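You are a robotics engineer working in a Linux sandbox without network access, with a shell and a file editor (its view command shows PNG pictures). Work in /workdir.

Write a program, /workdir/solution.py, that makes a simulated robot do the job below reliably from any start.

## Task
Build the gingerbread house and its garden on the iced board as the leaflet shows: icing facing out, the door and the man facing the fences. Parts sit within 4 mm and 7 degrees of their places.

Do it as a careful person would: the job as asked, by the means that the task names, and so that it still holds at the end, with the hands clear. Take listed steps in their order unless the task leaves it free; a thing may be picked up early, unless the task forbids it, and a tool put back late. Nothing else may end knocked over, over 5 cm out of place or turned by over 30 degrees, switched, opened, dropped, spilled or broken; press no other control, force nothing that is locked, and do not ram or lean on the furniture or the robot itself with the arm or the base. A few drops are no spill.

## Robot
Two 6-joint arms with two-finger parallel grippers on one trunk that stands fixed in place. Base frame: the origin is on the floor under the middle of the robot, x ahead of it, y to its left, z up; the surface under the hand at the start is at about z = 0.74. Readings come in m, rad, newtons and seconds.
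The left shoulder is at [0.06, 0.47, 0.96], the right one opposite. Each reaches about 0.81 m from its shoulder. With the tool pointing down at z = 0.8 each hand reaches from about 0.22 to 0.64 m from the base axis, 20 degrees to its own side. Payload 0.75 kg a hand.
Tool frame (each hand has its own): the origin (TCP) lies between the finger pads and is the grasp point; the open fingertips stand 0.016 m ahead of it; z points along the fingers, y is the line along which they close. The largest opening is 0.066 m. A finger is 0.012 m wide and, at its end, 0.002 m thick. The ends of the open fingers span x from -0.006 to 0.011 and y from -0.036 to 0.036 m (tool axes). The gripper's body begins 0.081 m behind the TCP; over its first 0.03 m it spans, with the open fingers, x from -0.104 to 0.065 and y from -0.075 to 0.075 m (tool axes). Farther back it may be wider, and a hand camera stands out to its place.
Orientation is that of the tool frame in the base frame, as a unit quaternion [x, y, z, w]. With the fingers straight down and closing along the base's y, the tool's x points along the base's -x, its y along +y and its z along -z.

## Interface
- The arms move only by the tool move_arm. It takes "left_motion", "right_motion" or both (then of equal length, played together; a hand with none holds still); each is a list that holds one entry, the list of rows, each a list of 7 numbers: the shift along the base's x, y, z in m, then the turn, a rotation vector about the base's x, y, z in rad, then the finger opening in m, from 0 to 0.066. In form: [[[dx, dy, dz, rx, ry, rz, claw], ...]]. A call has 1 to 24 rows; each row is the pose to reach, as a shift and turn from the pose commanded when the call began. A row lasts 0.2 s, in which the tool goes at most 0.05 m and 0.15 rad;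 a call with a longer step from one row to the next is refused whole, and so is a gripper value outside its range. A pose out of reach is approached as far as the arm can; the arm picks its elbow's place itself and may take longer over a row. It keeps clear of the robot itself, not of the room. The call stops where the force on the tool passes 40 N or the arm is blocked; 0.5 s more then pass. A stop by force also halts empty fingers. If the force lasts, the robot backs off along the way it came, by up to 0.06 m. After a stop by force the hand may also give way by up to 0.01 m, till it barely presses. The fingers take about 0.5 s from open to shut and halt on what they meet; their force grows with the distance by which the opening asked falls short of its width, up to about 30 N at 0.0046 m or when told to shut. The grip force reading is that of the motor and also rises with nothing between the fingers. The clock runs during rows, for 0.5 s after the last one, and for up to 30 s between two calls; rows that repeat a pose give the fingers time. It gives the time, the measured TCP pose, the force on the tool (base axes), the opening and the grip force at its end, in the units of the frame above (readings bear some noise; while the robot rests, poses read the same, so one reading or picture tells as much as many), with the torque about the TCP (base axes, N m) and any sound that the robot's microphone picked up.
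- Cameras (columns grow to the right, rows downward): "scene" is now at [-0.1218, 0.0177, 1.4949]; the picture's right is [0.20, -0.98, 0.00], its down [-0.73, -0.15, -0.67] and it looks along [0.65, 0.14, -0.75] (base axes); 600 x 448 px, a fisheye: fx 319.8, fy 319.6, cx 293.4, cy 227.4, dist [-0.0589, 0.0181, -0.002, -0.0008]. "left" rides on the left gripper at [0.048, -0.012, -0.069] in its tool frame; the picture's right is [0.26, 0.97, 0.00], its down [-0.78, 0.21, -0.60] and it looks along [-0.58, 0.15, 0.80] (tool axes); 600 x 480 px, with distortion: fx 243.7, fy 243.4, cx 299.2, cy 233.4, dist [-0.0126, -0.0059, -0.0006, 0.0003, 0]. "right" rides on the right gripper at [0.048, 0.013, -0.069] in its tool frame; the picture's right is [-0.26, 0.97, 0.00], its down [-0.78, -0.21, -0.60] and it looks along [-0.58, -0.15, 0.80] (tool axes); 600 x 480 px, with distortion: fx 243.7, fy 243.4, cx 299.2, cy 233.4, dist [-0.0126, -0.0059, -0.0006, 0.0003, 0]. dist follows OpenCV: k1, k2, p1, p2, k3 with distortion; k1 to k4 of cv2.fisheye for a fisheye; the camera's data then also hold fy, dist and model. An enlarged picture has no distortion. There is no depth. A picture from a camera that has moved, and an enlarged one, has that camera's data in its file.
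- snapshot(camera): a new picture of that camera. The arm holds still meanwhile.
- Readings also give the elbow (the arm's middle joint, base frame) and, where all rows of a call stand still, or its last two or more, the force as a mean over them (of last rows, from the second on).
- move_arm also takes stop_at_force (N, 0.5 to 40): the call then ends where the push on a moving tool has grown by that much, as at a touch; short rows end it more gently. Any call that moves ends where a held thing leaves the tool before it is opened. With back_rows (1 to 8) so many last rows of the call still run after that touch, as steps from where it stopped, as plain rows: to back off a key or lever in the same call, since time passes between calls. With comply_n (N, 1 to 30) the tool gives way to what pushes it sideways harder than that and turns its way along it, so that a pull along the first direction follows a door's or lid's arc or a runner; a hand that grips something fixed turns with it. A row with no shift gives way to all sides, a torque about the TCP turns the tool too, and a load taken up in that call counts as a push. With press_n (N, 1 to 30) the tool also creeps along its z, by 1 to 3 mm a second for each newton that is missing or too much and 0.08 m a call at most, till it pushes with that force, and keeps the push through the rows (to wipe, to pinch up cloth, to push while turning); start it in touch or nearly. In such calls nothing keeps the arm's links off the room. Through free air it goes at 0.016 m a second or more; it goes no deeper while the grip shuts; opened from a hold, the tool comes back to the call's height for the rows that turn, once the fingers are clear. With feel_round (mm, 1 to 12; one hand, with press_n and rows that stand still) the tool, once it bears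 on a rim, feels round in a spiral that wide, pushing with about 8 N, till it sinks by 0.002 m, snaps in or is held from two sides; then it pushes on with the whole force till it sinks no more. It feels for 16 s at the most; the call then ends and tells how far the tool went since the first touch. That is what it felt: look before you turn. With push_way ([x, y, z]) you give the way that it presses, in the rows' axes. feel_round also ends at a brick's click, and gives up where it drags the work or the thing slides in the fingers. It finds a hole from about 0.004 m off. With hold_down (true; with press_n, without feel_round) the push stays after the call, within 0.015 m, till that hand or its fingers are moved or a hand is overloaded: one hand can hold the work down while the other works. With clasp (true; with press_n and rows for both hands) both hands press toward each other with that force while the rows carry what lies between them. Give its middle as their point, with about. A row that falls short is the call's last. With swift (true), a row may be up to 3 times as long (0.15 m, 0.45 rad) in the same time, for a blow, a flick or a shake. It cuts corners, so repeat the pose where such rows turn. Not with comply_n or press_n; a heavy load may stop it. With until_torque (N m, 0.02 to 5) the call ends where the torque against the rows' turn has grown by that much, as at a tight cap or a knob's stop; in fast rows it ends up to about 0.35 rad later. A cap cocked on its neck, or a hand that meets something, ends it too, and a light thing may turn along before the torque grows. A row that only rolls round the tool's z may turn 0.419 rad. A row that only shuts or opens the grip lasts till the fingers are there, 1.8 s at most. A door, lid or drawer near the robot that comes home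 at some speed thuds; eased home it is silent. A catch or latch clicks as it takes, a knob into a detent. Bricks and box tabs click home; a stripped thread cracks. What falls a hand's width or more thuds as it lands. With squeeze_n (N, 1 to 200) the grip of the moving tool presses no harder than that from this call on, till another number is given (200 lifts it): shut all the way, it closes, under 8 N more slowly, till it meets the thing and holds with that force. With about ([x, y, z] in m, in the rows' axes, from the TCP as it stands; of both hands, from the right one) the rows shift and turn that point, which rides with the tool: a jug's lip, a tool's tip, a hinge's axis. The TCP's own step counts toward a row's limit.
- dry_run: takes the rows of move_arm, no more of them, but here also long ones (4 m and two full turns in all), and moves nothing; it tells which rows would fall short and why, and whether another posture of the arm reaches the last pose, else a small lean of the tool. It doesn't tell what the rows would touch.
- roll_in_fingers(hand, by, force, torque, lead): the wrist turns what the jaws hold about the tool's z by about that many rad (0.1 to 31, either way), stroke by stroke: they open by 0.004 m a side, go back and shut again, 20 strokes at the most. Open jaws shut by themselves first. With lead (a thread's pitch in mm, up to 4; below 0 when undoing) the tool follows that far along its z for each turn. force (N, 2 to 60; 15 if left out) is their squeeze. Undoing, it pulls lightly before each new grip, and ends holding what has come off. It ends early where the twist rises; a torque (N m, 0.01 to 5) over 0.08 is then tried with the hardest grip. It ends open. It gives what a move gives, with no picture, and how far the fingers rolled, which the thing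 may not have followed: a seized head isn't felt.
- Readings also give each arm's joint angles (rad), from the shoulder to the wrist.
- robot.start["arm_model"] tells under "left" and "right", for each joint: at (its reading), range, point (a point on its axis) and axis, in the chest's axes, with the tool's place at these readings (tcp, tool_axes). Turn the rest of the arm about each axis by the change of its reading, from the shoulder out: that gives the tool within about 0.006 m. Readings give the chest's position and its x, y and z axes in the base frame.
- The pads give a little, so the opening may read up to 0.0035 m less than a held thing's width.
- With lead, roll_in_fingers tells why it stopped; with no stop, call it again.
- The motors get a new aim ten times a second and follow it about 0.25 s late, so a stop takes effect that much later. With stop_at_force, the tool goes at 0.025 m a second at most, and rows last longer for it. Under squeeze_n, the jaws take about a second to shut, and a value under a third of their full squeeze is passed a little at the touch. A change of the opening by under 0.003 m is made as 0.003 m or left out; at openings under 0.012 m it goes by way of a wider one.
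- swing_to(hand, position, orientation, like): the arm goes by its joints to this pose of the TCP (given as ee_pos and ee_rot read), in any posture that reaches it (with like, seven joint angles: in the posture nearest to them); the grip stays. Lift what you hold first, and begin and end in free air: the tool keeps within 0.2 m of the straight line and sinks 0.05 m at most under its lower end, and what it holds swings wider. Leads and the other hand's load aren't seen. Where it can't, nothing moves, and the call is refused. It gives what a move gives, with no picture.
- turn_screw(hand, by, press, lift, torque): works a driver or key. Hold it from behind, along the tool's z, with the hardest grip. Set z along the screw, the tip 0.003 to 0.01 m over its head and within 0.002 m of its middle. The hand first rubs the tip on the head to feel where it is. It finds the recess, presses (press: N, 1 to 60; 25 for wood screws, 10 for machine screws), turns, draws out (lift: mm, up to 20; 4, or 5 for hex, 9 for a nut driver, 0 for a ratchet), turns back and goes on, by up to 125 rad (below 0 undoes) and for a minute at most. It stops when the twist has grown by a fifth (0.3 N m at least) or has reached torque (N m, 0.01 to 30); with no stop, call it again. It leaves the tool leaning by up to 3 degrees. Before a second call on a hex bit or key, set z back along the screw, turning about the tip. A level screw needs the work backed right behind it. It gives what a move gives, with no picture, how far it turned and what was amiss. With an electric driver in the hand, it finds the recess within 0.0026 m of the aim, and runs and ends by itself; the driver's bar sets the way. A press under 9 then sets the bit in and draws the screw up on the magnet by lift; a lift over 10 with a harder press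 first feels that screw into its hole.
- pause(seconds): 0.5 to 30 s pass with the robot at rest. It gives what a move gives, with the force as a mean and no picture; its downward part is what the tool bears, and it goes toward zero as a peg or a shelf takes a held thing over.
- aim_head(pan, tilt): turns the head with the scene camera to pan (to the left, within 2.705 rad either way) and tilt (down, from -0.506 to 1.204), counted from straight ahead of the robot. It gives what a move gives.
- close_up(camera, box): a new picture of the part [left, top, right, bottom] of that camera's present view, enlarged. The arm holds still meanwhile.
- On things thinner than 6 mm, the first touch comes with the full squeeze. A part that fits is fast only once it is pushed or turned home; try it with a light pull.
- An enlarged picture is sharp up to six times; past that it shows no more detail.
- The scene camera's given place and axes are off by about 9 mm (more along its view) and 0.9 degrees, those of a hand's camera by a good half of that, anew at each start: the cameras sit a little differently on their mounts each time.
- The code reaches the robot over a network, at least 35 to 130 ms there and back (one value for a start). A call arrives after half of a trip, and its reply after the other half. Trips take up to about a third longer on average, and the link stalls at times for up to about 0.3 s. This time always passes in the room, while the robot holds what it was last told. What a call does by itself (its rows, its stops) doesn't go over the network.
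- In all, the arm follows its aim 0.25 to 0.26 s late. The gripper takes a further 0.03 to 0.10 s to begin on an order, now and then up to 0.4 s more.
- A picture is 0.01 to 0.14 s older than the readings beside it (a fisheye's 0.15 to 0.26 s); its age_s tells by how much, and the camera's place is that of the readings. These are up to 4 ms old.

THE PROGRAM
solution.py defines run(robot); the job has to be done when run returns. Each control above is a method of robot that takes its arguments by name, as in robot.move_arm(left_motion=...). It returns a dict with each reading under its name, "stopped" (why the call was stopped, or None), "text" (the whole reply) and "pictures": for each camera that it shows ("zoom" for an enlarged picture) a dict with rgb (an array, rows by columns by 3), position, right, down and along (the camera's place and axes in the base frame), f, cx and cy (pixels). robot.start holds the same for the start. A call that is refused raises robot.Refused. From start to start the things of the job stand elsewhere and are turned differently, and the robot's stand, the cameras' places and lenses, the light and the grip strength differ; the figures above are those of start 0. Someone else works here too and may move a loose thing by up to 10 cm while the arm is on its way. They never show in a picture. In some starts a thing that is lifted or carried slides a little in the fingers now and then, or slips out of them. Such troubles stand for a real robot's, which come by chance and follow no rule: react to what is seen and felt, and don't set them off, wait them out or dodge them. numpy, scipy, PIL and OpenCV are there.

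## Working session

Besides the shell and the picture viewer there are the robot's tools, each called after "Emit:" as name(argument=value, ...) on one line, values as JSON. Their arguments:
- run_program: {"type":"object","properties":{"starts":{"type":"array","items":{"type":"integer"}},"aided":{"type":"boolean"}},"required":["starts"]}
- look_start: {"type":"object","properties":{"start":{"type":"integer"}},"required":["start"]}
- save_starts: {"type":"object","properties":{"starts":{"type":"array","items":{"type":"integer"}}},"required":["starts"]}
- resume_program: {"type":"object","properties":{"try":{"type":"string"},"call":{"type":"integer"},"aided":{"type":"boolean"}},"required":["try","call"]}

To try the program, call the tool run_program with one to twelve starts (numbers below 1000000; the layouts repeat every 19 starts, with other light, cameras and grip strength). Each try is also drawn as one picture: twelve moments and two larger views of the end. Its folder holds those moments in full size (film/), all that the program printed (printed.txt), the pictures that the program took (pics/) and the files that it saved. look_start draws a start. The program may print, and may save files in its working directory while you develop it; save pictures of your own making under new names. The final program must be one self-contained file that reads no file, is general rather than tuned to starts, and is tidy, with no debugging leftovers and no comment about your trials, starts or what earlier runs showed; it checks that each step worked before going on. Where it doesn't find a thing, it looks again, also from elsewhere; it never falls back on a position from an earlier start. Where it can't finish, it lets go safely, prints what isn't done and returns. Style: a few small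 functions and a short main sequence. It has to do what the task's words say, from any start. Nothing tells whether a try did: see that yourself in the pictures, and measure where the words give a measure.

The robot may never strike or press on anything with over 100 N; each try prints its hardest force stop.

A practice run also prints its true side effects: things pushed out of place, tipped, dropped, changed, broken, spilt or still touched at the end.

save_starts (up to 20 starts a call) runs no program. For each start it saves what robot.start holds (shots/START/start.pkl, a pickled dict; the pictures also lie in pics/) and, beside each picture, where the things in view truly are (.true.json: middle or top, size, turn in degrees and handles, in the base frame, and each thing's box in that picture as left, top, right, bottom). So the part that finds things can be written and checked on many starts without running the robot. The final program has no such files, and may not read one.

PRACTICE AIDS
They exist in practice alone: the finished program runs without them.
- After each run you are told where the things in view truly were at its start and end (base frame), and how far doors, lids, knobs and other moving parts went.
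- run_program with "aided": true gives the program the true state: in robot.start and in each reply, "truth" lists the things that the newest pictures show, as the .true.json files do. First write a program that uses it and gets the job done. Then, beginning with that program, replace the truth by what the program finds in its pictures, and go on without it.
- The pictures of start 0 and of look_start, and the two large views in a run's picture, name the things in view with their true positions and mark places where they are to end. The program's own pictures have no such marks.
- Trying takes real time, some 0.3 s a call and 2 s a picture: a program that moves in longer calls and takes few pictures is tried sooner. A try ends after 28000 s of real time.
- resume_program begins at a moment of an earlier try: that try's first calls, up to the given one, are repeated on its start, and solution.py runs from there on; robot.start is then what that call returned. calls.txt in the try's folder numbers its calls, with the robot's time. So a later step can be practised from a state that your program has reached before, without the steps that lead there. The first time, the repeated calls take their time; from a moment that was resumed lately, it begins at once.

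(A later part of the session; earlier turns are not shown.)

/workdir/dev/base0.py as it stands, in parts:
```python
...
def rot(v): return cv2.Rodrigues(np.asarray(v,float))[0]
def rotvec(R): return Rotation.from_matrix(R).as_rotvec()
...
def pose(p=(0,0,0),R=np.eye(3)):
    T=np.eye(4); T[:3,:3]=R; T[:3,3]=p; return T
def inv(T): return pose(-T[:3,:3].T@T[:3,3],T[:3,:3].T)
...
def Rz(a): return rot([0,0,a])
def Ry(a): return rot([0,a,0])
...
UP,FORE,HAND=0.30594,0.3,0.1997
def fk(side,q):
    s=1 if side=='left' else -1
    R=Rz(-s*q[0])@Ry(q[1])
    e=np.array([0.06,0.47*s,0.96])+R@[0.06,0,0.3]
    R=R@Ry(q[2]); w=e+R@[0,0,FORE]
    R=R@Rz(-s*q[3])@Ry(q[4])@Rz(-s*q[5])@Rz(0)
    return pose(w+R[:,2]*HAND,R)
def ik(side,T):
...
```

```bash
cd /workdir/dev; cat > t10.py <<'EOF'
from base0 import *
from scipy.optimize import least_squares
np.set_printoptions(precision=2,suppress=True,linewidth=200)
def chain(side,q,L=(0,0,0)):
    s=1 if side=='left' else -1
    p0=np.array([0.06,0.47*s,0.96]); R0=Rz(-s*q[0]); R1=R0@Ry(q[1]); e=p0+R1@[0.06+L[2],0,0.3+L[0]]
    R2=R1@Ry(q[2]); w=e+R2@[0,0,FORE+L[1]]; R3=R2@Rz(-s*q[3]); R4=R3@Ry(q[4]); R5=R4@Rz(-s*q[5])
    T=pose(w+R5[:,2]*HAND,R5)
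    ax=np.array([[0,0,-s],R0[:,1],R1[:,1],-s*R2[:,2],R3[:,1],-s*R4[:,2]]); pt=np.array([p0,p0,e,w,w,w])
    ms=[(0.79,p0+R1@[0.02,0,0.2],2),(0.32,e+R2@[0,0,0.105],3),(0.41,e+R2@[0,0,0.25],4),(0.115,w+R4@[0,0,0.047],5),(0.75,w+R5@[-0.012,0,0.10],6)]
    tau=np.array([sum(ax[j]@np.cross(c-pt[j],[0,0,-9.81*m]) for m,c,n in ms if j<n) for j in range(6)])
    return T,tau
def tw(T): return np.r_[T[:3,3],rotvec(T[:3,:3])]
def nd(x): return pose(x[:3],rot(x[3:]))
groups=dict(off=6,flex=6,link=3,base=6,tool=6,gain=6,sgn=6,dirn=6)
prior=dict(off=[.1]*6,flex=[.05]*6,link=[.003]*3,base=[.003]*3+[.01]*3,tool=[.003]*3+[.01]*3,gain=[.02]*6,sgn=[.01]*6,dirn=[.01]*6)
def fitit(rs,use,show=True):
    side=rs[0]['side']
    prev=np.zeros(6); d=np.zeros(6)
    for r in rs:
        r['qq']=ik(side,r['R']); r['tau']=chain(side,r['qq'])[1]; m=r['qq']-prev; d=np.where(abs(m)>0.01,np.sign(m),d); prev=r['qq']; r['d']=d
    def unpack(x):
        P={k:np.zeros(n) for k,n in groups.items()}; i=0
        for k in use: P[k]=x[i:i+groups[k]]; i+=groups[k]
        return P
    def errs(x):
        P=unpack(x); out=[]
        for r in rs:
            q=r['qq']; T,_=chain(side,q+P['off']+P['flex']*r['tau']+P['gain']*(q-[.9,.5,1.4,0,1,0])+P['sgn']*np.tanh(r['tau']/0.02)+P['dirn']*r['d'],P['link'])
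            T=pose([.45,0,.8])@nd(P['base'])@pose([-.45,0,-.8])@T@nd(P['tool']); out.append(np.r_[r['H'][:3,3]-T[:3,3],rotvec(r['H'][:3,:3]@T[:3,:3].T)])
        return np.array(out)
    pr=np.concatenate([prior[k] for k in use])
    sol=least_squares(lambda x:np.r_[(errs(x)/[.0005,.0005,.0005,.002,.002,.002]).ravel()/2,x/pr],np.zeros(len(pr)),x_scale=pr,max_nfev=6)
    e=errs(sol.x)*[1e3,1e3,1e3,57.3,57.3,57.3]; P=unpack(sol.x)
    print(side[0],use,e.std(0))
    if show: print('   ',' '.join(f"{k}={P[k]*(1e3 if k=='link' else np.array([1e3]*3+[57.3]*3) if k in('base','tool') else 57.3)}" for k in use))
    return e
if __name__=='__main__':
  import sys
  for S in sys.argv[1:]:
    res=pickle.load(open(f'arm{S}.pkl','rb'))
    for side in('left','right'):
        rs=[r for r in res if r['side']==side][::2]
        for use in (['off'],['off','tool'],['off','tool','flex'],['off','tool','flex','link','base'],['off','tool','flex','dirn']): fitit(rs,use,len(use)>2)
EOF
(timeout 500 python t10.py 13 4 > o1.txt & timeout 500 python t10.py 8 12 > o2.txt; wait); cat o1.txt o2.txt
```

```text
l ['off'] [0.92 1.57 1.12 0.17 0.19 0.2 ]
l ['off', 'tool'] [0.98 1.35 1.07 0.16 0.16 0.17]
l ['off', 'tool', 'flex'] [0.83 1.1  0.68 0.25 0.13 0.16]
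    off=[-0.03  1.66  0.6  -1.7   2.36  4.49] tool=[ 0.95  0.41 -0.61  0.01 -0.16 -0.04] flex=[-0.   -0.06 -0.58 -0.43  1.08  1.6 ]
l ['off', 'tool', 'flex', 'link', 'base'] [0.28 0.34 0.32 0.08 0.09 0.1 ]
    off=[ 0.16 -0.08  0.45 -1.9   2.1   5.  ] tool=[ 0.59  0.19  0.54  0.13 -0.14 -0.05] flex=[-0.   -0.02 -0.11  0.03 -0.05  1.2 ] link=[ 0.01 -0.25 -0.03] base=[ 3.78 -3.49 -2.61  0.17  0.31 -0.28]
l ['off', 'tool', 'flex', 'dirn'] [0.78 1.1  0.66 0.25 0.12 0.17]
    off=[-0.03  1.78  0.04 -1.69  2.34  4.48] tool=[ 0.94  0.39 -0.93  0.02 -0.17 -0.04] flex=[-0.   -0.07 -0.44 -0.41  1.01  1.47] dirn=[-0.04  0.03  0.04 -0.   -0.   -0.03]
r ['off'] [0.87 1.14 0.45 0.18 0.29 0.11]
r ['off', 'tool'] [0.46 0.84 0.35 0.15 0.2  0.1 ]
r ['off', 'tool', 'flex'] [0.47 0.81 0.28 0.18 0.17 0.1 ]
    off=[-1.78  0.32  0.39  3.32  1.54 -4.33] tool=[ 0.98 -0.4   0.65 -0.13 -0.19 -0.04] flex=[-0.   -0.03 -0.11 -0.36 -0.03  0.43]
r ['off', 'tool', 'flex', 'link', 'base'] [0.33 0.3  0.25 0.08 0.11 0.07]
    off=[-1.6  -0.12  0.6   3.29  1.49 -3.62] tool=[ 0.84 -0.09  0.06 -0.18 -0.18 -0.04] flex=[ 0.   -0.01 -0.03 -0.22 -0.14  0.36] link=[ 0.05 -0.18 -0.03] base=[ 2.73  1.06 -0.34 -0.04 -0.1   0.55]
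r ['off', 'tool', 'flex', 'dirn'] [0.48 0.79 0.3  0.18 0.16 0.1 ]
    off=[-1.78  0.29  0.42  3.31  1.54 -4.33] tool=[ 1.   -0.36  0.59 -0.14 -0.2  -0.04] flex=[ 0.   -0.03 -0.12 -0.28 -0.02  0.43] dirn=[-0.01 -0.    0.02  0.02  0.03  0.01]
l ['off'] [0.63 0.88 0.53 0.19 0.28 0.13]
l ['off', 'tool'] [0.38 0.8  0.4  0.12 0.21 0.11]
l ['off', 'tool', 'flex'] [0.41 0.71 0.35 0.16 0.17 0.09]
    off=[ 0.77 -0.42 -0.66 -1.15 -1.11  0.6 ] tool=[ 0.6   0.15  0.95  0.23 -0.18 -0.01] flex=[-0.    0.01  0.3   0.37 -0.57  0.57]
l ['off', 'tool', 'flex', 'link', 'base'] [0.31 0.23 0.27 0.09 0.11 0.06]
    off=[ 0.64  0.04 -0.27 -1.11 -0.94  0.07] tool=[ 0.83  0.18 -0.27  0.16 -0.17 -0.  ] flex=[-0.   -0.01  0.01  0.07 -0.13  0.01] link=[-0.5  -1.02 -0.08] base=[-1.63  0.25 -2.95  0.1   0.17  0.41]
l ['off', 'tool', 'flex', 'dirn'] [0.4  0.71 0.35 0.16 0.17 0.09]
    off=[ 0.77 -0.4  -0.59 -1.15 -1.12  0.6 ] tool=[ 0.6   0.17  0.84  0.22 -0.18 -0.01] flex=[-0.    0.01  0.29  0.33 -0.55  0.65] dirn=[-0.01 -0.   -0.01 -0.01 -0.   -0.02]
r ['off'] [0.66 0.71 0.6  0.16 0.23 0.17]
r ['off', 'tool'] [0.46 0.57 0.52 0.1  0.18 0.14]
r ['off', 'tool', 'flex'] [0.42 0.53 0.43 0.15 0.14 0.11]
    off=[ 1.13 -0.26 -0.24 -2.14 -1.16  2.31] tool=[ 0.61  0.3   0.18 -0.12 -0.18  0.02] flex=[-0.    0.01  0.19  0.4  -0.62  1.01]
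r ['off', 'tool', 'flex', 'link', 'base'] [0.26 0.21 0.28 0.07 0.09 0.06]
    off=[ 0.95  0.16  0.25 -1.89 -1.21  1.84] tool=[ 0.68  0.01  0.06 -0.14 -0.17  0.02] flex=[-0.   -0.01 -0.09  0.19  0.09  1.42] link=[-0.14 -0.99 -0.03] base=[-1.68 -0.9  -2.03 -0.27  0.01 -0.27]
r ['off', 'tool', 'flex', 'dirn'] [0.42 0.49 0.44 0.15 0.14 0.11]
    off=[ 1.13 -0.26 -0.3  -2.15 -1.17  2.31] tool=[ 0.57  0.3   0.3  -0.12 -0.18  0.02] flex=[-0.    0.01  0.21  0.39 -0.54  1.07] dirn=[ 0.01  0.02  0.03 -0.02  0.03  0.01]
l ['off'] [0.55 0.72 0.4  0.2  0.18 0.1 ]
l ['off', 'tool'] [0.25 0.28 0.28 0.08 0.11 0.05]
l ['off', 'tool', 'flex'] [0.25 0.26 0.29 0.08 0.1  0.04]
    off=[ 0.1   0.02 -0.06  0.01 -0.19  0.9 ] tool=[ 0.8   0.17  0.49  0.16 -0.2  -0.01] flex=[0.   0.   0.   0.2  0.18 0.84]
l ['off', 'tool', 'flex', 'link', 'base'] [0.22 0.19 0.27 0.07 0.09 0.05]
    off=[ 0.06  0.01  0.3   0.01 -0.19  0.74] tool=[ 0.86  0.2   0.15  0.15 -0.19 -0.01] flex=[ 0.   -0.   -0.14  0.06  0.18  0.93] link=[-0.54 -0.72 -0.12] base=[-0.39 -0.02 -1.96  0.14  0.15  0.12]
l ['off', 'tool', 'flex', 'dirn'] [0.26 0.26 0.29 0.08 0.1  0.04]
    off=[ 0.1   0.04 -0.12  0.01 -0.19  0.9 ] tool=[ 0.8   0.17  0.47  0.16 -0.19 -0.01] flex=[0.   0.   0.02 0.23 0.16 0.83] dirn=[-0.    0.   -0.    0.01 -0.01 -0.  ]
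r ['off'] [0.5  0.69 0.31 0.21 0.2  0.13]
r ['off', 'tool'] [0.38 0.31 0.29 0.11 0.12 0.08]
r ['off', 'tool', 'flex'] [0.38 0.28 0.24 0.09 0.12 0.07]
    off=[ 1.15  0.6   0.19 -3.21 -0.34  2.61] tool=[ 0.77  0.17  0.03 -0.2  -0.19  0.03] flex=[ 0.   -0.02 -0.13  0.01  0.16  1.36]
r ['off', 'tool', 'flex', 'link', 'base'] [0.23 0.25 0.22 0.07 0.09 0.06]
    off=[ 1.09  0.27  0.62 -3.1  -0.53  2.46] tool=[ 0.75  0.15  0.67 -0.16 -0.19  0.02] flex=[-0.   -0.02 -0.16  0.07  0.16  0.79] link=[-0.28 -0.95 -0.07] base=[ 0.42  0.94 -0.97 -0.25  0.05 -0.1 ]
r ['off', 'tool', 'flex', 'dirn'] [0.38 0.27 0.23 0.09 0.12 0.08]
    off=[ 1.15  0.64  0.04 -3.21 -0.36  2.61] tool=[ 0.75  0.22 -0.12 -0.2  -0.2   0.03] flex=[ 0.   -0.02 -0.1   0.04  0.18  1.62] dirn=[-0.01  0.01  0.01  0.01 -0.01 -0.02]
l ['off'] [0.93 0.75 0.78 0.22 0.2  0.12]
l ['off', 'tool'] [0.52 0.59 0.65 0.19 0.18 0.12]
l ['off', 'tool', 'flex'] [0.38 0.45 0.64 0.21 0.12 0.11]
    off=[-0.86  1.05  0.34  1.05  2.59 -4.54] tool=[ 0.8   0.45  0.52  0.15 -0.07  0.05] flex=[-0.   -0.03 -0.45 -0.17  1.13  1.71]
l ['off', 'tool', 'flex', 'link', 'base'] [0.24 0.22 0.46 0.08 0.09 0.06]
    off=[-0.64 -0.07 -0.24  0.72  2.62 -3.98] tool=[ 0.86  0.23  0.41  0.15 -0.14  0.04] flex=[-0.    0.04 -0.13 -0.04  0.28  1.14] link=[-0.54  0.23 -0.1 ] base=[ 2.43 -1.69 -1.76  0.03  0.27 -0.31]
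l ['off', 'tool', 'flex', 'dirn'] [0.38 0.43 0.64 0.21 0.12 0.11]
    off=[-0.86  0.96  0.31  1.05  2.58 -4.55] tool=[ 0.79  0.44  0.42  0.15 -0.07  0.05] flex=[ 0.   -0.02 -0.45 -0.15  1.16  1.87] dirn=[-0.01 -0.01  0.01  0.    0.02 -0.02]
r ['off'] [0.65 0.47 0.49 0.22 0.2  0.13]
r ['off', 'tool'] [0.47 0.24 0.32 0.14 0.12 0.08]
r ['off', 'tool', 'flex'] [0.47 0.26 0.3  0.13 0.12 0.07]
    off=[ 0.95  0.58 -0.06 -2.3   0.26 -3.22] tool=[ 0.6   0.17  0.81 -0.23 -0.16 -0.03] flex=[-0.   -0.02 -0.13  0.12  0.18  0.48]
r ['off', 'tool', 'flex', 'link', 'base'] [0.28 0.25 0.27 0.09 0.1  0.06]
    off=[ 0.8   0.29 -0.22 -2.19  0.3  -3.55] tool=[ 0.66  0.04  0.36 -0.19 -0.14 -0.04] flex=[ 0.   -0.01 -0.07 -0.02  0.16  0.52] link=[ 0.37 -0.67  0.1 ] base=[-0.13  0.54 -3.36 -0.18  0.05 -0.17]
r ['off', 'tool', 'flex', 'dirn'] [0.47 0.27 0.3  0.13 0.12 0.07]
    off=[ 0.95  0.61 -0.01 -2.3   0.25 -3.22] tool=[ 0.59  0.18  0.82 -0.23 -0.16 -0.03] flex=[ 0.   -0.02 -0.14  0.12  0.22  0.27] dirn=[-0.    0.01  0.    0.    0.01  0.02]
```

```bash
cd /workdir/dev; cat > t11.py <<'EOF'
from t10 import *
import matplotlib
EOF
timeout 20 python -c "import matplotlib; print(matplotlib.__version__)"; cat > t11.py <<'EOF'
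from t10 import *
import sys
def series(S,side):
    calls,st=pickle.load(open(f'/workdir/runs/006_start{S}/calls.pkl','rb'))
    M=lambda o:pose(o[side+'_ee_pos'],Rotation.from_quat(o[side+'_ee_rot']).as_matrix())
    C=M(st); out=[]; t=0
    for kw,o,n in calls:
        if side+'_motion' in kw:
            rows=kw[side+'_motion'][0]; r=np.array(rows[-1]); C=pose(C[:3,3]+r[:3],rot(r[3:6])@C[:3,:3])
            out.append((len(rows),ik(side,C),ik(side,M(o)),np.array(o[side+'_wrist_force']),o['time']-t,C,M(o)))
        t=o['time']
    return out
if __name__=='__main__':
    s=series(13,'left')
    for a,b in list(zip(s,s[1:]))[16:75]:
        if b[1] is None or a[1] is None: continue
        print(f'{b[0]:2d} {b[4]:.1f}',np.clip((b[2]-a[2])*57.3,-9,9),(b[1]-b[2])*57.3,(b[5][:3,3]-b[6][:3,3])*1e3,b[3])
EOF
timeout 100 python t11.py
```

```text
 2 1.5 [-0.04  0.02 -0.12 -0.67 -0.02  0.26] [ 0.   -0.15  0.64  2.19 -0.43 -2.3 ] [2.8  2.3  0.11] [-1.9  1.2 -0.4]
 2 1.0 [ 0.06 -0.04  0.09  0.31 -0.13 -0.3 ] [-0.06 -0.11  0.55  1.88 -0.3  -2.  ] [2.7  2.3  0.01] [-1.7  1.2  1.1]
 2 2.1 [-0.01  0.05 -0.05  0.33  0.04 -0.09] [-0.05 -0.16  0.6   1.55 -0.35 -1.91] [ 2.1   2.3  -0.59] [ 0.1  0.4 -0.1]
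16 3.8 [ 9.   -5.09  9.   -9.   -9.    9.  ] [ 0.92 -0.78  0.89 -4.04  1.93  4.15] [-2.45 -0.16  5.77] [ 1.5 -3.1 -1.3]
 1 0.9 [ 0.29 -3.02  1.5  -3.85  1.42  2.8 ] [ 1.21 -0.4   0.52 -2.43  2.65  2.95] [-1.74 -1.36  5.55] [ 1.5 -2.5 -0.6]
 1 1.0 [ 0.24 -0.01  0.01  0.45  0.07 -0.71] [ 1.11 -0.35  0.42 -3.08  2.76  3.65] [-0.55 -1.74  6.39] [ 1.3 -2.8 -1.5]
 3 1.2 [-0.07 -0.04  0.09 -0.83 -0.07  0.83] [ 1.18 -0.31  0.32 -2.25  2.83  2.82] [-0.55 -1.84  6.29] [ 1.3 -0.7 -1.8]
 3 1.3 [-0.76 -0.32  0.13 -4.98 -0.92  3.9 ] [ 0.72 -0.3   0.68 -4.09  2.25  4.74] [-0.53 -0.56  4.34] [ 1.7 -2.5 -1.7]
20 4.8 [-9.  9. -9.  9.  9. -9.] [-0.56 -0.65  0.94  1.17 -2.14 -1.04] [ 3.32 -0.97  2.46] [-2.4  3.2 -1.5]
 3 1.4 [ 0.04  0.35 -0.73 -0.1   0.45  0.09] [-0.45 -0.86  1.38  1.1  -2.52 -0.58] [ 2.3  -1.54  2.33] [-3.1  2.9  0. ]
 1 0.9 [-1.25  0.04 -0.11  1.86  0.55 -3.3 ] [-0.44 -1.61  1.47  1.17 -2.22 -1.04] [ 1.66 -0.99  9.25] [-0.1  0.8 -1.2]
 3 1.2 [-0.06  0.02 -0.11  0.2   0.12 -0.14] [-0.39 -1.64  1.58  0.97 -2.34 -0.9 ] [ 1.66 -0.99  9.05] [ 0.6 -0.7  0. ]
 1 1.0 [-0.01 -0.07  1.55 -0.82 -1.54  0.04] [ 0.02 -2.36  1.72  0.2  -2.44 -0.03] [ 0.61 -2.76 16.14] [ 4.6 -4.9 -0.7]
24 5.5 [ 2.14 -4.08  3.95  8.77  2.17  9.  ] [ 0.41 -1.75  0.39 -1.19 -0.56  1.27] [ 0.43 -1.13 15.72] [ 3.9 -3.6 -0.2]
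24 5.5 [ 1. -9.  9.  9. -9.  9.] [-0.47 -1.69  1.19  2.25 -1.56 -1.99] [-0.46 -0.89 11.44] [ 4.1 -3.9 -0.6]
 2 1.0 [ 0.2  -0.72  0.95  0.19 -0.78  9.  ] [-0.31 -1.86  1.68  2.23 -2.12 -1.85] [-1.71 -1.22 10.67] [ 3.5 -4.2 -1. ]
 1 0.9 [ 0.19  0.01 -0.06 -0.38  0.11  0.96] [-0.37 -1.64  1.04  2.07 -1.59 -2.03] [-0.3  -1.57 11.78] [ 1.9 -2.  -1. ]
 1 1.0 [-0.06 -0.09  0.14  0.21 -0.17 -0.34] [-0.37 -1.35  0.73  1.93 -1.46 -1.82] [ 0.61 -2.02 10.9 ] [ 1.8 -1.7  0. ]
 3 1.2 [ 0.05 -0.02 -0.03 -0.2   0.03  0.25] [-0.43 -1.34  0.76  2.13 -1.49 -2.07] [ 0.61 -2.02 10.7 ] [ 2.4 -2.2 -1. ]
 1 0.9 [ 1.13 -0.02 -2.06 -5.81  1.31  2.64] [-0.48 -0.65  0.46  1.74 -1.54 -1.82] [ 2.09 -2.16  5.75] [-1.4  1.8 -0.9]
14 3.6 [ 6.27  9.   -9.    1.63  9.   -9.  ] [ 0.12  0.43 -0.86  0.09  0.43 -0.49] [-0.21 -2.27  0.59] [-3.4  4.  -0.7]
 3 1.4 [ 2.04  2.74 -2.44 -0.86  2.22  3.72] [-0.28  1.01 -1.94  0.1   1.11 -0.14] [ 3.79 -1.42  0.62] [-3.2  3.6 -1.4]
 3 1.3 [-0.12  0.19 -0.32 -0.1   0.07  0.13] [-0.27  0.5  -1.06  0.33  0.36 -0.11] [ 2.77 -1.4   0.97] [-4.   3.8 -0.9]
 3 1.2 [-0.    0.03 -0.08 -0.    0.05 -0.  ] [-0.27  0.47 -0.98  0.33  0.31 -0.11] [ 2.67 -1.3   0.87] [-2.3  4.2 -0.9]
 3 1.4 [-0.04  0.02  0.95  0.12 -0.78 -1.03] [-0.22 -0.03 -0.73  0.23  0.49 -0.4 ] [ 1.86 -0.28  4.29] [ 1.8 -2.9  0.6]
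24 5.5 [ 0.2   7.15 -7.12 -5.46 -4.38 -9.  ] [ 0.26 -1.52  2.84 -0.61 -3.8   0.05] [ 0.98 -3.09  1.78] [-2.5  3.7 -0.3]
 1 0.9 [ 0.05  0.34 -0.46 -0.58 -0.1  -7.22] [ 0.25 -1.67  3.24 -0.31 -4.15  0.03] [ 0.11 -3.41  1.27] [-2.6  2.3 -0.5]
 3 1.3 [ 0.08  0.26 -0.32 -0.09 -0.26 -0.  ] [ 0.4  -1.5   2.87 -0.72 -3.5   0.94] [-0.5  -2.85  1.39] [-2.3  2.4  0.4]
 3 1.4 [ 1.46  0.19 -0.5  -2.97 -1.71  0.89] [ 0.07 -2.19  3.18 -0.61 -3.96  0.57] [ 2.24 -2.17  7.53] [-1.4  2.4 -0.3]
 3 1.2 [-0.02 -0.06  0.09  0.06 -0.13 -0.03] [ 0.09 -2.13  3.09 -0.68 -3.83  0.6 ] [ 2.14 -2.07  7.33] [-1.5  2.6 -1.2]
 3 1.3 [ 1.54  0.61 -1.26 -3.9   0.05  6.67] [ 0.1  -1.64  2.94 -0.89 -3.46  0.74] [ 1.91 -1.14  3.03] [-2.   4.2 -0.7]
 4 1.6 [-9. -9.  9.  9. -9. -9.] [-0.28 -1.72  2.59  4.05 -3.69 -3.86] [0.57 0.33 7.26] [ 3.3 -2.8 -0.3]
 3 1.3 [-2.13 -1.1  -1.84 -4.23  7.63 -0.37] [ 0.08 -1.51  0.98  1.53 -2.75 -1.93] [ 2.68 -4.27 11.72] [ 0.1  0.6 -1.9]
 1 1.0 [-0.04 -0.08 -0.13  0.11  0.18 -0.17] [ 0.36 -1.81  1.91  1.76 -3.69 -1.92] [-0.09 -4.35 10.  ] [ 2.9 -2.7 -0.2]
 3 1.2 [ 0.05 -0.08  0.07 -0.11 -0.1   0.09] [ 0.32 -1.73  1.84  1.87 -3.58 -2.01] [ 0.01 -4.35  9.7 ] [ 2.3 -2.2 -0.6]
 1 0.9 [ 0.04 -0.01 -0.34  0.58 -0.18  0.4 ] [ 0.27 -0.55  1.4   1.87 -3.09 -1.64] [ 0.03 -4.4   1.38] [-2.1  3.4 -0.5]
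 9 2.7 [ 9.    9.   -7.1  -9.    8.37  9.  ] [ 0.68  0.42  0.38 -2.95 -1.32  2.91] [ 0.47 -5.13 -1.37] [-1.   3.2 -0.7]
 1 1.0 [ 0.    1.35 -0.66  0.66  0.71 -0.42] [ 0.44  0.26  0.57 -2.53 -1.04  2.89] [ 1.23 -2.17 -1.66] [-2.   3.7  0.6]
 3 1.3 [-0.4   0.74 -0.99  1.42  0.43 -1.57] [ 0.42  0.16  0.44 -2.52 -1.    2.78] [ 1.82 -2.6  -0.12] [-1.6  4.2  0.7]
 3 1.2 [-0.01  0.07 -0.16  0.1   0.18 -0.13] [ 0.43  0.09  0.6  -2.62 -1.17  2.91] [ 1.72 -2.5  -0.22] [-1.3  3.6  0.5]
 1 1.0 [-0.03  3.47 -6.27 -0.02  4.55 -1.03] [ 0.3  -0.04  0.62 -2.   -1.24  2.07] [ 1.72 -2.35  0.24] [-2.7  3.4  0. ]
 9 2.5 [-9.    1.65 -9.    9.    9.    9.  ] [ 0.51  0.05 -0.16 -0.95 -0.59  0.94] [ 0.9  -3.05  0.59] [-2.4  3.8 -1. ]
 3 1.4 [ 0.02  0.03 -0.09 -0.01  0.07  0.5 ] [ 0.8  -0.41  0.4  -1.52 -1.23  0.97] [ 0.46 -3.7   1.98] [-2.2  2.3 -0.8]
 3 1.4 [ 1.4  -0.07  2.55 -3.21 -3.73  0.15] [ 0.56 -1.97  1.08 -1.48 -1.29  0.87] [ 0.85 -1.38 13.22] [ 4.4 -4.7 -1.5]
 3 1.2 [ 0.   -0.01 -0.02  0.    0.03 -0.  ] [ 0.56 -1.96  1.1  -1.49 -1.32  0.87] [ 0.85 -1.38 13.02] [ 4.9 -4.6 -0.9]
 1 0.9 [-0.03 -0.15  0.22  0.09 -0.21 -0.05] [ 0.68 -1.67  0.42 -1.63 -0.87  1.05] [ 1.34 -2.74 13.93] [-0.4 -0.5 -2.4]
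24 5.6 [ 6.54  4.49 -8.99  6.73 -9.    9.  ] [-0.29 -0.46  0.59  1.97 -1.87 -1.73] [ 0.92 -3.83  4.83] [-4.3  4.5 -0.8]
 1 1.0 [-0.01 -0.05 -0.2   0.38 -0.07 -0.16] [-0.29 -0.58  1.05  1.89 -1.86 -1.56] [ 0.05 -2.36  2.99] [-2.9  4.5 -1.5]
 1 1.0 [ 0.    2.24 -3.46  1.23  2.46 -4.61] [-0.38 -0.32  0.53  2.22 -1.27 -2.11] [ 0.13 -2.64  2.79] [-4.   4.9 -1.1]
 3 1.2 [-0.04  0.07 -0.09  0.4   0.1  -0.45] [-0.33 -0.39  0.62  1.81 -1.37 -1.66] [ 0.63 -2.24  2.99] [-3.7  3.7 -0.6]
 3 1.4 [ 0.05  0.15  0.93 -0.05 -0.77 -0.51] [-0.6  -1.03  0.97  2.44 -1.28 -2.34] [ 1.05 -0.52  7.8 ] [ 1.7 -3.5  0.3]
 5 1.8 [ 9.    0.36 -1.86 -9.    9.   -8.2 ] [-0.23 -0.63  1.05  0.78 -1.29 -0.59] [-0.12 -0.75  0.57] [-1.6  3.8 -0.4]
 1 0.9 [ 0.02 -0.08  0.3  -0.13 -0.19  0.08] [-0.29 -0.6   0.84  0.9  -0.93 -0.73] [-0.14 -0.26  1.16] [ 1.  -2.4  1.1]
 3 1.3 [-0.4   0.52 -1.86  1.45  3.18 -0.56] [-0.41 -0.42  0.6   1.2  -1.22 -0.23] [ 0.83 -1.81  0.73] [-3.6  6.1 -0.9]
 3 1.3 [-0.    0.04 -0.09  0.    0.05 -0.01] [-0.4  -0.45  0.68  1.2  -1.27 -0.22] [ 0.73 -1.71  0.63] [-2.6  4.  -0.7]
 1 0.9 [-0.03  0.08 -0.16  0.1   0.08  0.36] [-0.28 -0.31  0.29  1.1  -0.93 -0.28] [ 0.13 -2.41  1.37] [-2.5  5.3 -0.5]
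 6 2.0 [-6.69 -9.    9.    9.   -9.   -9.  ] [-0.47 -0.71 -0.08  1.16 -0.33 -1.38] [ 2.03 -1.74  6.54] [ 2.2 -3.  -0.7]
 3 1.3 [-0.02 -0.08  0.03  0.04  0.58  2.6 ] [-0.11 -0.61 -0.84  0.62 -0.05 -0.45] [ 2.62 -5.26  9.52] [ 0.7 -0.6 -1.4]
 3 1.4 [ 0.55 -1.11  0.1   0.2  -2.34 -0.92] [-0.28 -0.48 -0.69  1.47 -0.05 -1.58] [ 1.39 -4.81  8.06] [ 1.2 -2.4 -1.3]Traceback (most recent call last):
  File "<string>", line 1, in <module>
    import matplotlib; print(matplotlib.__version__)
    ^^^^^^^^^^^^^^^^^
ModuleNotFoundError: No module named 'matplotlib'
```

```bash
cd /workdir/dev; cat > t12.py <<'EOF'
from t10 import *
import sys
def load(S,side):
    calls,st=pickle.load(open(f'/workdir/runs/006_start{S}/calls.pkl','rb'))
    M=lambda o:pose(o[side+'_ee_pos'],Rotation.from_quat(o[side+'_ee_rot']).as_matrix())
    C=M(st); out=[]
    for kw,o,n in calls:
        if side+'_motion' in kw:
            rows=np.array(kw[side+'_motion'][0]); Cs=[pose(C[:3,3]+r[:3],rot(r[3:6])@C[:3,:3]) for r in rows]; C=Cs[-1]
            out.append((Cs[-6:],M(o),np.r_[o[side+'_wrist_force'],o[side+'_moment']]))
    return M(st),out
def jac(side,q):
    T=fk(side,q); return np.array([np.r_[(fk(side,q+d)[:3,3]-T[:3,3]),rotvec(fk(side,q+d)[:3,:3]@T[:3,:3].T)]/1e-5 for d in np.eye(6)*1e-5]).T
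for S in map(int,sys.argv[1:]):
  for side in('left','right'):
    M0,data=load(S,side); data=[d for d in data[(22 if side=='left' else 14):-3] if ik(side,d[0][-1]) is not None and ik(side,d[0][-1])[4]>0.4]
    pre=[]
    for Cs,M,f in data:
        qs=[ik(side,C) for C in Cs]; qs=[q for q in qs if q is not None]; qm=ik(side,M); J=jac(side,qs[-1]); Ji=np.linalg.inv(J)
        B=np.eye(6); B[3:,3:]=Cs[-1][:3,:3]
        pre.append((np.array(qs),qm,Ji@B,chain(side,qm)[1],J,f))
    def sim(x):
        off,w,sag,wl=x[:6],x[6:12],x[12:18],x[18:24]; out=[]; q=pre[0][1]
        for qs,qm,JB,tau,J,f in pre:
            ww=np.abs(w)+wl*np.abs(tau)
            for c in qs:
                c=c+JB@off+sag*tau; q=np.clip(q,c-ww,c+ww)
            out.append(np.r_[qm-q,J@(qm-q)]); q=qm
        return np.array(out)[1:]
    sc=np.r_[[.005]*3,[.01]*3,[.01]*6,[.002]*6,[.002]*6]
    sol=least_squares(lambda x:np.r_[(sim(x)[:,6:]/([.001]*3+[.003]*3)).ravel(),x/sc*0.5],np.r_[np.zeros(6),[.003]*6,np.zeros(12)],x_scale=sc,loss='soft_l1',max_nfev=40)
    e=sim(sol.x); x=sol.x
    print(S,side,'off',x[:3]*1e3,x[3:6]*57.3,'w',x[6:12]*57.3,'\n   sag',x[12:18]*57.3,'wl',x[18:]*57.3,'tau',np.mean([p[3] for p in pre],0),'\n   res',e[:,:6].std(0)*57.3,e[:,6:9].std(0)*1e3,e[:,9:].std(0)*57.3)
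    if S==13 and side=='left':
        for (qs,qm,JB,tau,J,f),r in list(zip(pre[1:],e))[:40]: print(len(qs),(qs[-1]+JB@x[:6]-qm)*57.3,r[:6]*57.3,J.T@f)
EOF
timeout 300 python t12.py 13 4 8 12
```

```text
13 left off [-0.24  0.57  8.34] [ 0.93 -0.71 -0.13] w [0.12 0.36 0.34 0.18 0.19 0.22] 
   sag [-0.    0.18  0.04  0.65  0.37  0.21] wl [ 0.    0.06  0.01  0.14  0.1  -0.04] tau [0.   8.2  3.9  0.04 0.17 0.01] 
   res [0.13 0.25 0.42 0.25 0.28 0.33] [1.03 1.05 1.71] [0.21 0.16 0.19]
3 [-0.17 -0.68 -0.67  0.38  0.29 -0.16] [ 0.05  0.01  0.13 -0.27 -0.15  0.09] [-0.1   0.08  0.93  0.01  0.72 -0.02]
1 [-0.15 -1.44 -0.57  0.35  0.53 -0.51] [ 0.03  0.04  0.03 -0.23 -0.39  0.28] [-0.31  0.65  0.5  -0.07  0.12 -0.01]
3 [-0.1  -1.46 -0.45  0.14  0.41 -0.37] [-0.03  0.02 -0.09 -0.02 -0.27  0.14] [ 0.1  -0.09 -0.27 -0.02 -0.23 -0.01]
1 [ 0.31 -2.22 -0.25 -0.59  0.3   0.47] [-0.19 -0.07  0.45  0.31 -0.56 -0.25] [ 0.52  0.32 -1.23  0.09 -1.11 -0.01]
6 [-0.04 -2.52  0.14  0.21 -0.04  0.26] [ 0.07  0.1   0.05 -0.04  0.15 -0.04] [-0.04  0.05 -1.17 -0.11 -0.97 -0.04]
6 [ 0.01 -2.33  0.45  0.25 -0.45  0.07] [ 0.11  0.16 -0.25 -0.04  0.15  0.15] [-0.21  0.39 -1.15 -0.08 -0.88 -0.05]
2 [ 0.16 -2.38  0.65  0.13 -0.57  0.32] [-0.04  0.22 -0.45  0.09  0.28 -0.1 ] [ 0.11  0.61 -0.95 -0.01 -0.78 -0.05]
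1 [ 0.09 -2.13 -0.01  0.02 -0.03  0.09] [ 0.03  0.01 -0.06 -0.17  0.11  0.13] [-0.09  0.5  -0.37  0.01 -0.44  0.02]
1 [ 0.09 -1.85 -0.31 -0.12  0.1   0.3 ] [-0.06 -0.09  0.14  0.21 -0.17 -0.34] [-0.12  0.01 -0.62  0.02 -0.43  0.01]
3 [ 0.04 -1.84 -0.29  0.07  0.07  0.05] [ 0.05 -0.02 -0.03 -0.2   0.03  0.17] [-0.22  0.53 -0.47 -0.   -0.5   0.04]
1 [-0.01 -1.07 -0.62 -0.13  0.11  0.03] [ 0.13 -0.02  0.08 -0.06  0.01  0.19] [-0.09  0.41  0.84 -0.04  0.41 -0.  ]
6 [ 0.17 -0.89 -0.03 -0.09 -0.24 -0.22] [-0.05  0.25 -0.51 -0.11  0.38 -0.  ] [ 0.29  0.37  1.31  0.08  0.97 -0.01]
3 [-0.2  -0.38 -0.97 -0.16  0.38  0.15] [ 0.32 -0.29  0.42 -0.06 -0.23  0.07] [ 0.41  0.82  1.43  0.13  0.9  -0.03]
3 [-0.19 -0.88 -0.1   0.07 -0.37  0.19] [ 0.06  0.19 -0.32 -0.1   0.12  0.03] [ 0.7   0.57  1.42  0.14  1.02 -0.02]
3 [-0.18 -0.91 -0.02  0.07 -0.41  0.19] [ 0.06  0.03 -0.08 -0.    0.17 -0.  ] [-0.23  0.51  1.24 -0.12  0.85 -0.01]
3 [-0.15 -1.42  0.22 -0.01 -0.23 -0.12] [ 0.03  0.02 -0.02  0.12 -0.02 -0.11] [ 0.05 -0.28 -0.82  0.09 -0.54  0.02]
6 [ 0.14 -0.98  0.05 -0.18 -0.44 -0.19] [-0.01  0.26 -0.59  0.02  0.19 -0.03] [-0.02  0.48  1.19  0.01  0.92 -0.02]
1 [ 0.18 -1.11  0.4  -0.05 -0.73 -0.12] [-0.05  0.34 -0.46 -0.12  0.49 -0.1 ] [ 0.51  0.55  1.01  0.2   0.72 -0.02]
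3 [ 0.32 -0.93 -0.   -0.43 -0.06  0.76] [-0.2   0.2  -0.32  0.27 -0.18 -0.54] [ 0.28 -0.08  0.58  0.16  0.58  0.04]
3 [-0.   -1.6   0.25 -0.25 -0.49  0.25] [ 0.12  0.19 -0.5   0.07  0.24 -0.02] [-0.15  0.43  0.84  0.05  0.66  0.03]
3 [ 0.02 -1.54  0.16 -0.31 -0.37  0.28] [-0.02 -0.06  0.04  0.13  0.11 -0.06] [-0.16  0.96  1.18  0.07  0.72  0.02]
3 [-0.01 -1.05 -0.01 -0.29 -0.04  0.15] [ 0.13  0.31 -0.53  0.08  0.05  0.08] [-0.45  0.68  1.28 -0.01  0.94  0.02]
4 [-0.31 -2.23  1.08  1.44 -0.88 -1.  ] [ 0.18  0.2  -0.88 -1.07  0.59  0.79] [-0.37 -0.01 -1.2   0.04 -0.68 -0.02]
3 [ 0.12 -1.83 -0.7  -0.18  0.14  0.04] [-0.24 -0.18  0.17  0.12 -0.01 -0.25] [-0.27  0.91  0.71 -0.11  0.1   0.02]
1 [ 0.39 -2.15  0.24 -0.01 -0.8   0.11] [-0.27  0.14 -0.13  0.11  0.52 -0.17] [-0.17  0.05 -1.04  0.07 -0.59  0.  ]
3 [ 0.35 -2.07  0.17  0.1  -0.69  0.01] [-0.22  0.06  0.03 -0.11  0.42  0.09] [-0.14  0.27 -0.67  0.07 -0.44  0.03]
1 [ 0.29 -0.89 -0.25  0.13 -0.21  0.36] [-0.16 -0.01 -0.28  0.24 -0.07 -0.13] [-0.34  0.34  1.29 -0.23  0.59 -0.01]
6 [ 0.28 -0.48 -0.33 -0.52 -0.32  0.37] [-0.15 -0.06 -0.19  0.14  0.47 -0.14] [-0.46  0.59  1.22  0.21  0.58  0.02]
1 [ 0.03 -0.66 -0.1  -0.2  -0.04  0.46] [ 0.    0.11 -0.42  0.26  0.19 -0.42] [-0.15 -0.    1.07  0.17  0.66  0.  ]
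3 [ 0.02 -0.73 -0.25 -0.24  0.07  0.42] [-0.14  0.17 -0.27  0.3   0.09 -0.63] [-0.47 -0.01  1.15  0.09  0.77 -0.01]
3 [ 0.03 -0.8  -0.08 -0.34 -0.11  0.55] [-0.01  0.07 -0.16  0.1   0.18 -0.32] [-0.39  0.03  0.99  0.06  0.62 -0.04]
1 [-0.08 -0.87 -0.11  0.05 -0.14 -0.02] [-0.03  0.27 -0.42 -0.02  0.3  -0.19] [0.22 0.34 1.23 0.32 0.67 0.  ]
6 [ 0.05 -0.67 -0.53  0.25  0.19  0.3 ] [-0.18  0.03 -0.   -0.05 -0.04 -0.08] [-0.52  0.63  1.31 -0.19  0.78 -0.02]
3 [ 0.34 -1.13  0.03 -0.32 -0.45  0.32] [-0.22  0.03 -0.09  0.15  0.22 -0.09] [-0.06  0.57  1.05  0.02  0.64  0.01]
3 [ 0.09 -2.71  0.69 -0.22 -0.5   0.05] [ 0.03  0.3  -0.49  0.02  0.26  0.15] [ 0.16  0.63 -1.08  0.02 -1.13 -0.04]
3 [ 0.09 -2.7   0.71 -0.22 -0.53  0.05] [ 0.    0.29 -0.51  0.02  0.29 -0.  ] [-0.1   0.27 -1.36 -0.07 -1.22 -0.01]
1 [ 0.21 -2.41  0.02 -0.37 -0.09  0.24] [-0.09 -0.    0.18  0.17 -0.16 -0.05] [ 0.35  1.21  0.67  0.18 -0.04 -0.  ]
6 [ 0.12 -0.89 -0.33 -0.01 -0.51  0.15] [0.   0.17 0.01 0.18 0.16 0.07] [0.5  0.76 1.75 0.09 1.25 0.01]
1 [ 0.13 -1.02  0.13 -0.09 -0.49  0.33] [-0.01 -0.05 -0.2   0.27  0.14 -0.16] [-0.2   0.98  1.65 -0.12  0.96 -0.03]
1 [ 0.03 -0.81 -0.26  0.32 -0.09 -0.32] [ 0.    0.08 -0.29 -0.14  0.19  0.1 ] [ 0.21  0.79  1.65 -0.02  1.1  -0.01]
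13 right off [0.64 0.76 8.75] [-0.9  -0.68 -0.03] w [0.17 0.43 0.46 0.25 0.16 0.26] 
   sag [ 0.    0.16  0.09  0.39  0.36 -0.03] wl [ 0.    0.05 -0.01 -0.02  0.17  0.03] tau [ 0.    8.16  3.9   0.11  0.16 -0.01] 
   res [0.55 1.35 2.97 1.13 1.64 1.65] [1.84 6.06 3.45] [1.34 0.56 0.98]
4 left off [ 0.43 -0.58  7.47] [ 0.68 -0.87 -0.07] w [ 0.08 -0.35  1.18  0.17  0.21  0.17] 
   sag [-0.    0.15  0.12  0.67  0.33  0.11] wl [ 0.    0.06 -0.19  0.05 -0.37 -0.03] tau [0.   8.34 3.87 0.03 0.14 0.01] 
   res [0.09 0.33 0.65 0.22 0.38 0.26] [0.76 0.69 1.04] [0.16 0.15 0.15]
4 right off [-2.47  0.41  7.17] [ 3.2  -1.37 -0.91] w [0.32 1.5  0.   1.57 1.87 0.66] 
   sag [ 0.    0.11  0.1  -1.08  0.15  0.07] wl [ 0.   -0.06  0.32 -1.51  0.04  0.05] tau [0.   8.33 3.99 0.1  0.2  0.  ] 
   res [0.76 2.5  5.32 3.   3.96 3.15] [3.14 3.17 4.95] [1.89 1.28 1.24]
8 left off [-1.42 -0.13  4.6 ] [ 0.48 -0.91 -0.1 ] w [0.17 0.28 0.5  0.21 0.29 0.21] 
   sag [ 0.    0.14  0.13  0.62  0.35 -0.04] wl [ 0.    0.08  0.02 -0.02  0.05  0.01] tau [0.   7.48 3.76 0.05 0.12 0.  ] 
   res [0.14 0.74 1.55 0.21 0.84 0.38] [1.3  0.8  1.43] [0.17 0.16 0.21]
8 right off [0.06 0.33 8.63] [-0.94 -0.69 -0.11] w [0.13 0.3  0.07 0.26 0.29 0.23] 
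   sag [ 0.    0.12  0.18  0.65 -0.08  0.04] wl [ 0.    0.08  0.11  0.    0.02 -0.01] tau [ 0.    8.29  3.94 -0.    0.17 -0.01] 
   res [0.12 0.43 0.96 0.5  0.67 0.57] [0.83 0.98 1.76] [0.22 0.27 0.18]
12 left off [-26.18 -26.72  -0.96] [  7.85  -9.58 -97.8 ] w [  5.79  -1.64  -0.93  14.95   2.2  199.58] 
   sag [-0.    0.04  1.39  0.35  0.59  0.2 ] wl [ 0.   -0.35  0.15 -0.2   0.04  0.14] tau [0.   9.05 4.05 0.1  0.26 0.01] 
   res [ 2.36  3.96  8.5   5.87  5.98 36.86] [18.37 13.04 14.67] [18.78 12.82 30.96]
12 right off [0.98 0.52 8.31] [-0.4  -1.18  0.11] w [ 0.12  0.29 -0.    0.2   0.24  0.22] 
   sag [0.   0.16 0.11 0.66 0.33 0.01] wl [ 0.    0.08  0.11  0.22 -0.12  0.  ] tau [0.   6.74 3.73 0.02 0.1  0.01] 
   res [0.1  0.1  0.19 0.21 0.21 0.26] [0.56 0.58 0.83] [0.14 0.14 0.15]
```

```bash
cd /workdir/dev; timeout 60 python -c "
import pickle,collections
for S in(4,8,12,13):
    c,s=pickle.load(open(f'/workdir/runs/006_start{S}/calls.pkl','rb'))
    for i,(kw,o,n) in enumerate(c):
        ex=[l for l in o['text'].split('\n') if not l.startswith(('time','left','right','chest','head'))]
        if ex: print(S,i,list(kw),len(list(kw.values())[0][0]),o['stopped'],ex)
print(s['arm_model']['left'])
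" | cut -c1-700 | head -40
```

```text
{'at': [0.90216, 0.26372, 0.0, 1.36834, -0.00052, 1.52594, 0.89815], 'range': [[-3.05433, 3.05433], [-1.81514, 1.22173], [0.0, 0.0], [0.03491, 3.10669], [-3.05433, 3.05433], [-1.8326, 2.19911], [-3.05433, 3.05433]], 'point': [[0.06, 0.47, -0.048], [0.06, 0.47, 0.0], [0.06, 0.47, 0.0], [0.1441, 0.3635, 0.2741], [0.2679, 0.2069, 0.2618], [0.3298, 0.1286, 0.2557], [0.3287, 0.13, 0.151]], 'axis': [[0.0, 0.0, -1.0], [0.7846, 0.6199, 0.0], [0.0, 0.0, 0.0], [0.7846, 0.6199, 0.0], [-0.6188, 0.7832, 0.0614], [0.7847, 0.6199, 0.0006], [0.0098, -0.0133, 0.9999]], 'slides': [False, False, False, False, False, False, False], 'tcp': [0.3279, 0.1312, 0.056], 'tool_axes': [[-1.0, 0.0031, 0.009], [0.0032, 0.
```

```bash
cd /workdir/dev; cat > t13.py <<'EOF'
from t10 import *
for S,side in((12,'left'),(4,'right'),(13,'right')):
    calls,st=pickle.load(open(f'/workdir/runs/006_start{S}/calls.pkl','rb'))
    M=lambda o:pose(o[side+'_ee_pos'],Rotation.from_quat(o[side+'_ee_rot']).as_matrix())
    C=M(st); last=np.zeros(6); po=st
    for i,(kw,o,n) in enumerate(calls):
        if side+'_motion' in kw:
            rows=np.array(kw[side+'_motion'][0]); r=rows[-1]; C=pose(C[:3,3]+r[:3],rot(r[3:6])@C[:3,:3])
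            e=np.r_[(C[:3,3]-M(o)[:3,3])*1e3,rotvec(C[:3,:3].T@M(o)[:3,:3])*57.3]
            if np.abs(e[:3]-last[:3]).max()>22 or np.abs(e[3:]-last[3:]).max()>3: print(S,side,i,len(rows),e,po[side+'_joint angles'],o[side+'_joint angles'],o['time']-po['time'],o['stopped'],[k for k in o if 'short' in k or 'note' in k],o['text'][:0])
            last=e; po=o
EOF
timeout 100 python t13.py
```

```text
12 left 31 24 [ 2.23 -1.25 -0.21  0.02 -1.09  0.46] [1.148, 0.595, 0.0, 1.3, -0.25, 0.902, -0.902] [1.098, 0.752, 0.0, 0.89, -0.08, 1.117, 1.792] 5.399999999999999 None [] 
12 left 52 24 [26.69  4.42 20.22 -3.24 -5.01 43.37] [1.304, 0.922, 0.0, 0.663, -0.525, 1.389, -0.986] [1.124, 1.059, 0.0, 0.326, -0.305, 1.503, 0.969] 4.5 None [] 
12 left 53 10 [ 61.72  15.18  20.32  -2.55 -15.45 101.51] [1.124, 1.059, 0.0, 0.326, -0.305, 1.503, 0.969] [1.11, 1.061, 0.0, 0.283, -0.283, 1.527, 1.073] 1.1000000000000085 None [] 
12 left 84 13 [ 64.23  12.09  34.86  -2.97 -12.41 100.64] [1.264, 0.822, 0.0, 1.037, -0.78, 0.864, 1.778] [0.906, 0.766, 0.0, 0.963, 0.187, 1.285, -0.414] 3.299999999999983 None [] 
12 left 94 11 [ 59.99  13.28  31.16  -4.13 -13.98 100.74] [1.215, 1.007, 0.0, 0.49, -0.11, 1.34, 1.738] [1.225, 0.651, 0.0, 1.168, -0.12, 0.873, 0.403] 2.9000000000000057 None [] 
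12 left 114 24 [ 60.61  11.68  32.46  -2.19 -11.88 100.88] [0.951, 0.749, 0.0, 1.021, 0.237, 1.124, 2.135] [1.066, 0.744, 0.0, 1.051, -0.031, 0.962, -0.569] 5.400000000000006 None [] 
12 left 115 16 [ 61.08  11.87  33.58   1.9  -15.19 101.77] [1.066, 0.744, 0.0, 1.051, -0.031, 0.962, -0.569] [1.15, 0.684, 0.0, 1.152, -0.234, 0.766, -2.36] 3.799999999999983 None [] 
12 left 125 23 [ 60.69  12.13  31.18  -3.83 -15.92 100.65] [0.822, 0.658, 0.0, 1.244, 0.415, 0.799, -2.304] [1.045, 0.62, 0.0, 1.353, 0.372, 0.663, 0.735] 5.199999999999989 None [] 
4 right 159 24 [ 2.35  4.56 18.48 -3.51 -0.01  0.43] [1.328, 1.009, 0.0, 0.583, -0.827, 1.415, 1.953] [0.904, 0.871, 0.0, 0.892, 0.14, 1.07, -1.546] 5.5 None [] 
4 right 175 24 [ 2.5   1.88  2.57 -2.   -0.52 -0.62] [1.269, 0.546, 0.0, 1.468, -1.094, 0.824, 2.475] [1.197, 0.796, 0.0, 0.935, -0.67, 1.124, -1.031] 5.5 None [] 
4 right 181 24 [ 1.45  1.89 15.34  1.17  0.9  -0.17] [1.199, 1.079, 0.0, 0.445, -0.642, 1.3, -1.473] [0.869, 0.592, 0.0, 1.325, 0.267, 0.677, 0.726] 5.5 None [] 
4 right 193 3 [ 3.84  1.21  1.83  3.91 -3.03 -1.28] [0.951, 1.075, 0.0, 0.339, -0.11, 1.548, -1.988] [0.953, 1.11, 0.0, 0.264, -0.122, 1.595, -1.991] 0.8000000000000114 None [] 
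4 right 202 19 [ 3.41  1.63 10.41  6.3  -0.64 -1.61] [0.848, 0.665, 0.0, 1.127, -0.117, 1.058, -1.684] [0.937, 0.579, 0.0, 1.276, -0.22, 1.136, 0.721] 4.5 None [] 
13 right 191 20 [ 2.27  0.12 10.95 -2.69 -0.05 -0.39] [1.281, 1.093, 0.0, 0.206, -0.396, 1.618, 1.552] [1.22, 0.62, 0.0, 1.297, -0.457, 1.182, -0.899] 4.800000000000011 None [] 
13 right 253 24 [-3.23 20.33 15.19 -2.1  -3.13 -3.02] [0.967, 0.916, 0.0, 0.611, 0.176, 1.477, 1.189] [0.981, 0.625, 0.0, 1.368, -0.574, 0.607, -1.286] 5.699999999999989 None [] 
13 right 261 3 [ 6.38 23.38 -1.95  1.27 -6.27 -6.23] [1.091, 0.988, 0.0, 0.36, 0.003, 1.815, 1.176] [1.091, 1.044, 0.0, 0.258, 0.017, 1.869, 1.192] 1.0 None [] 
```

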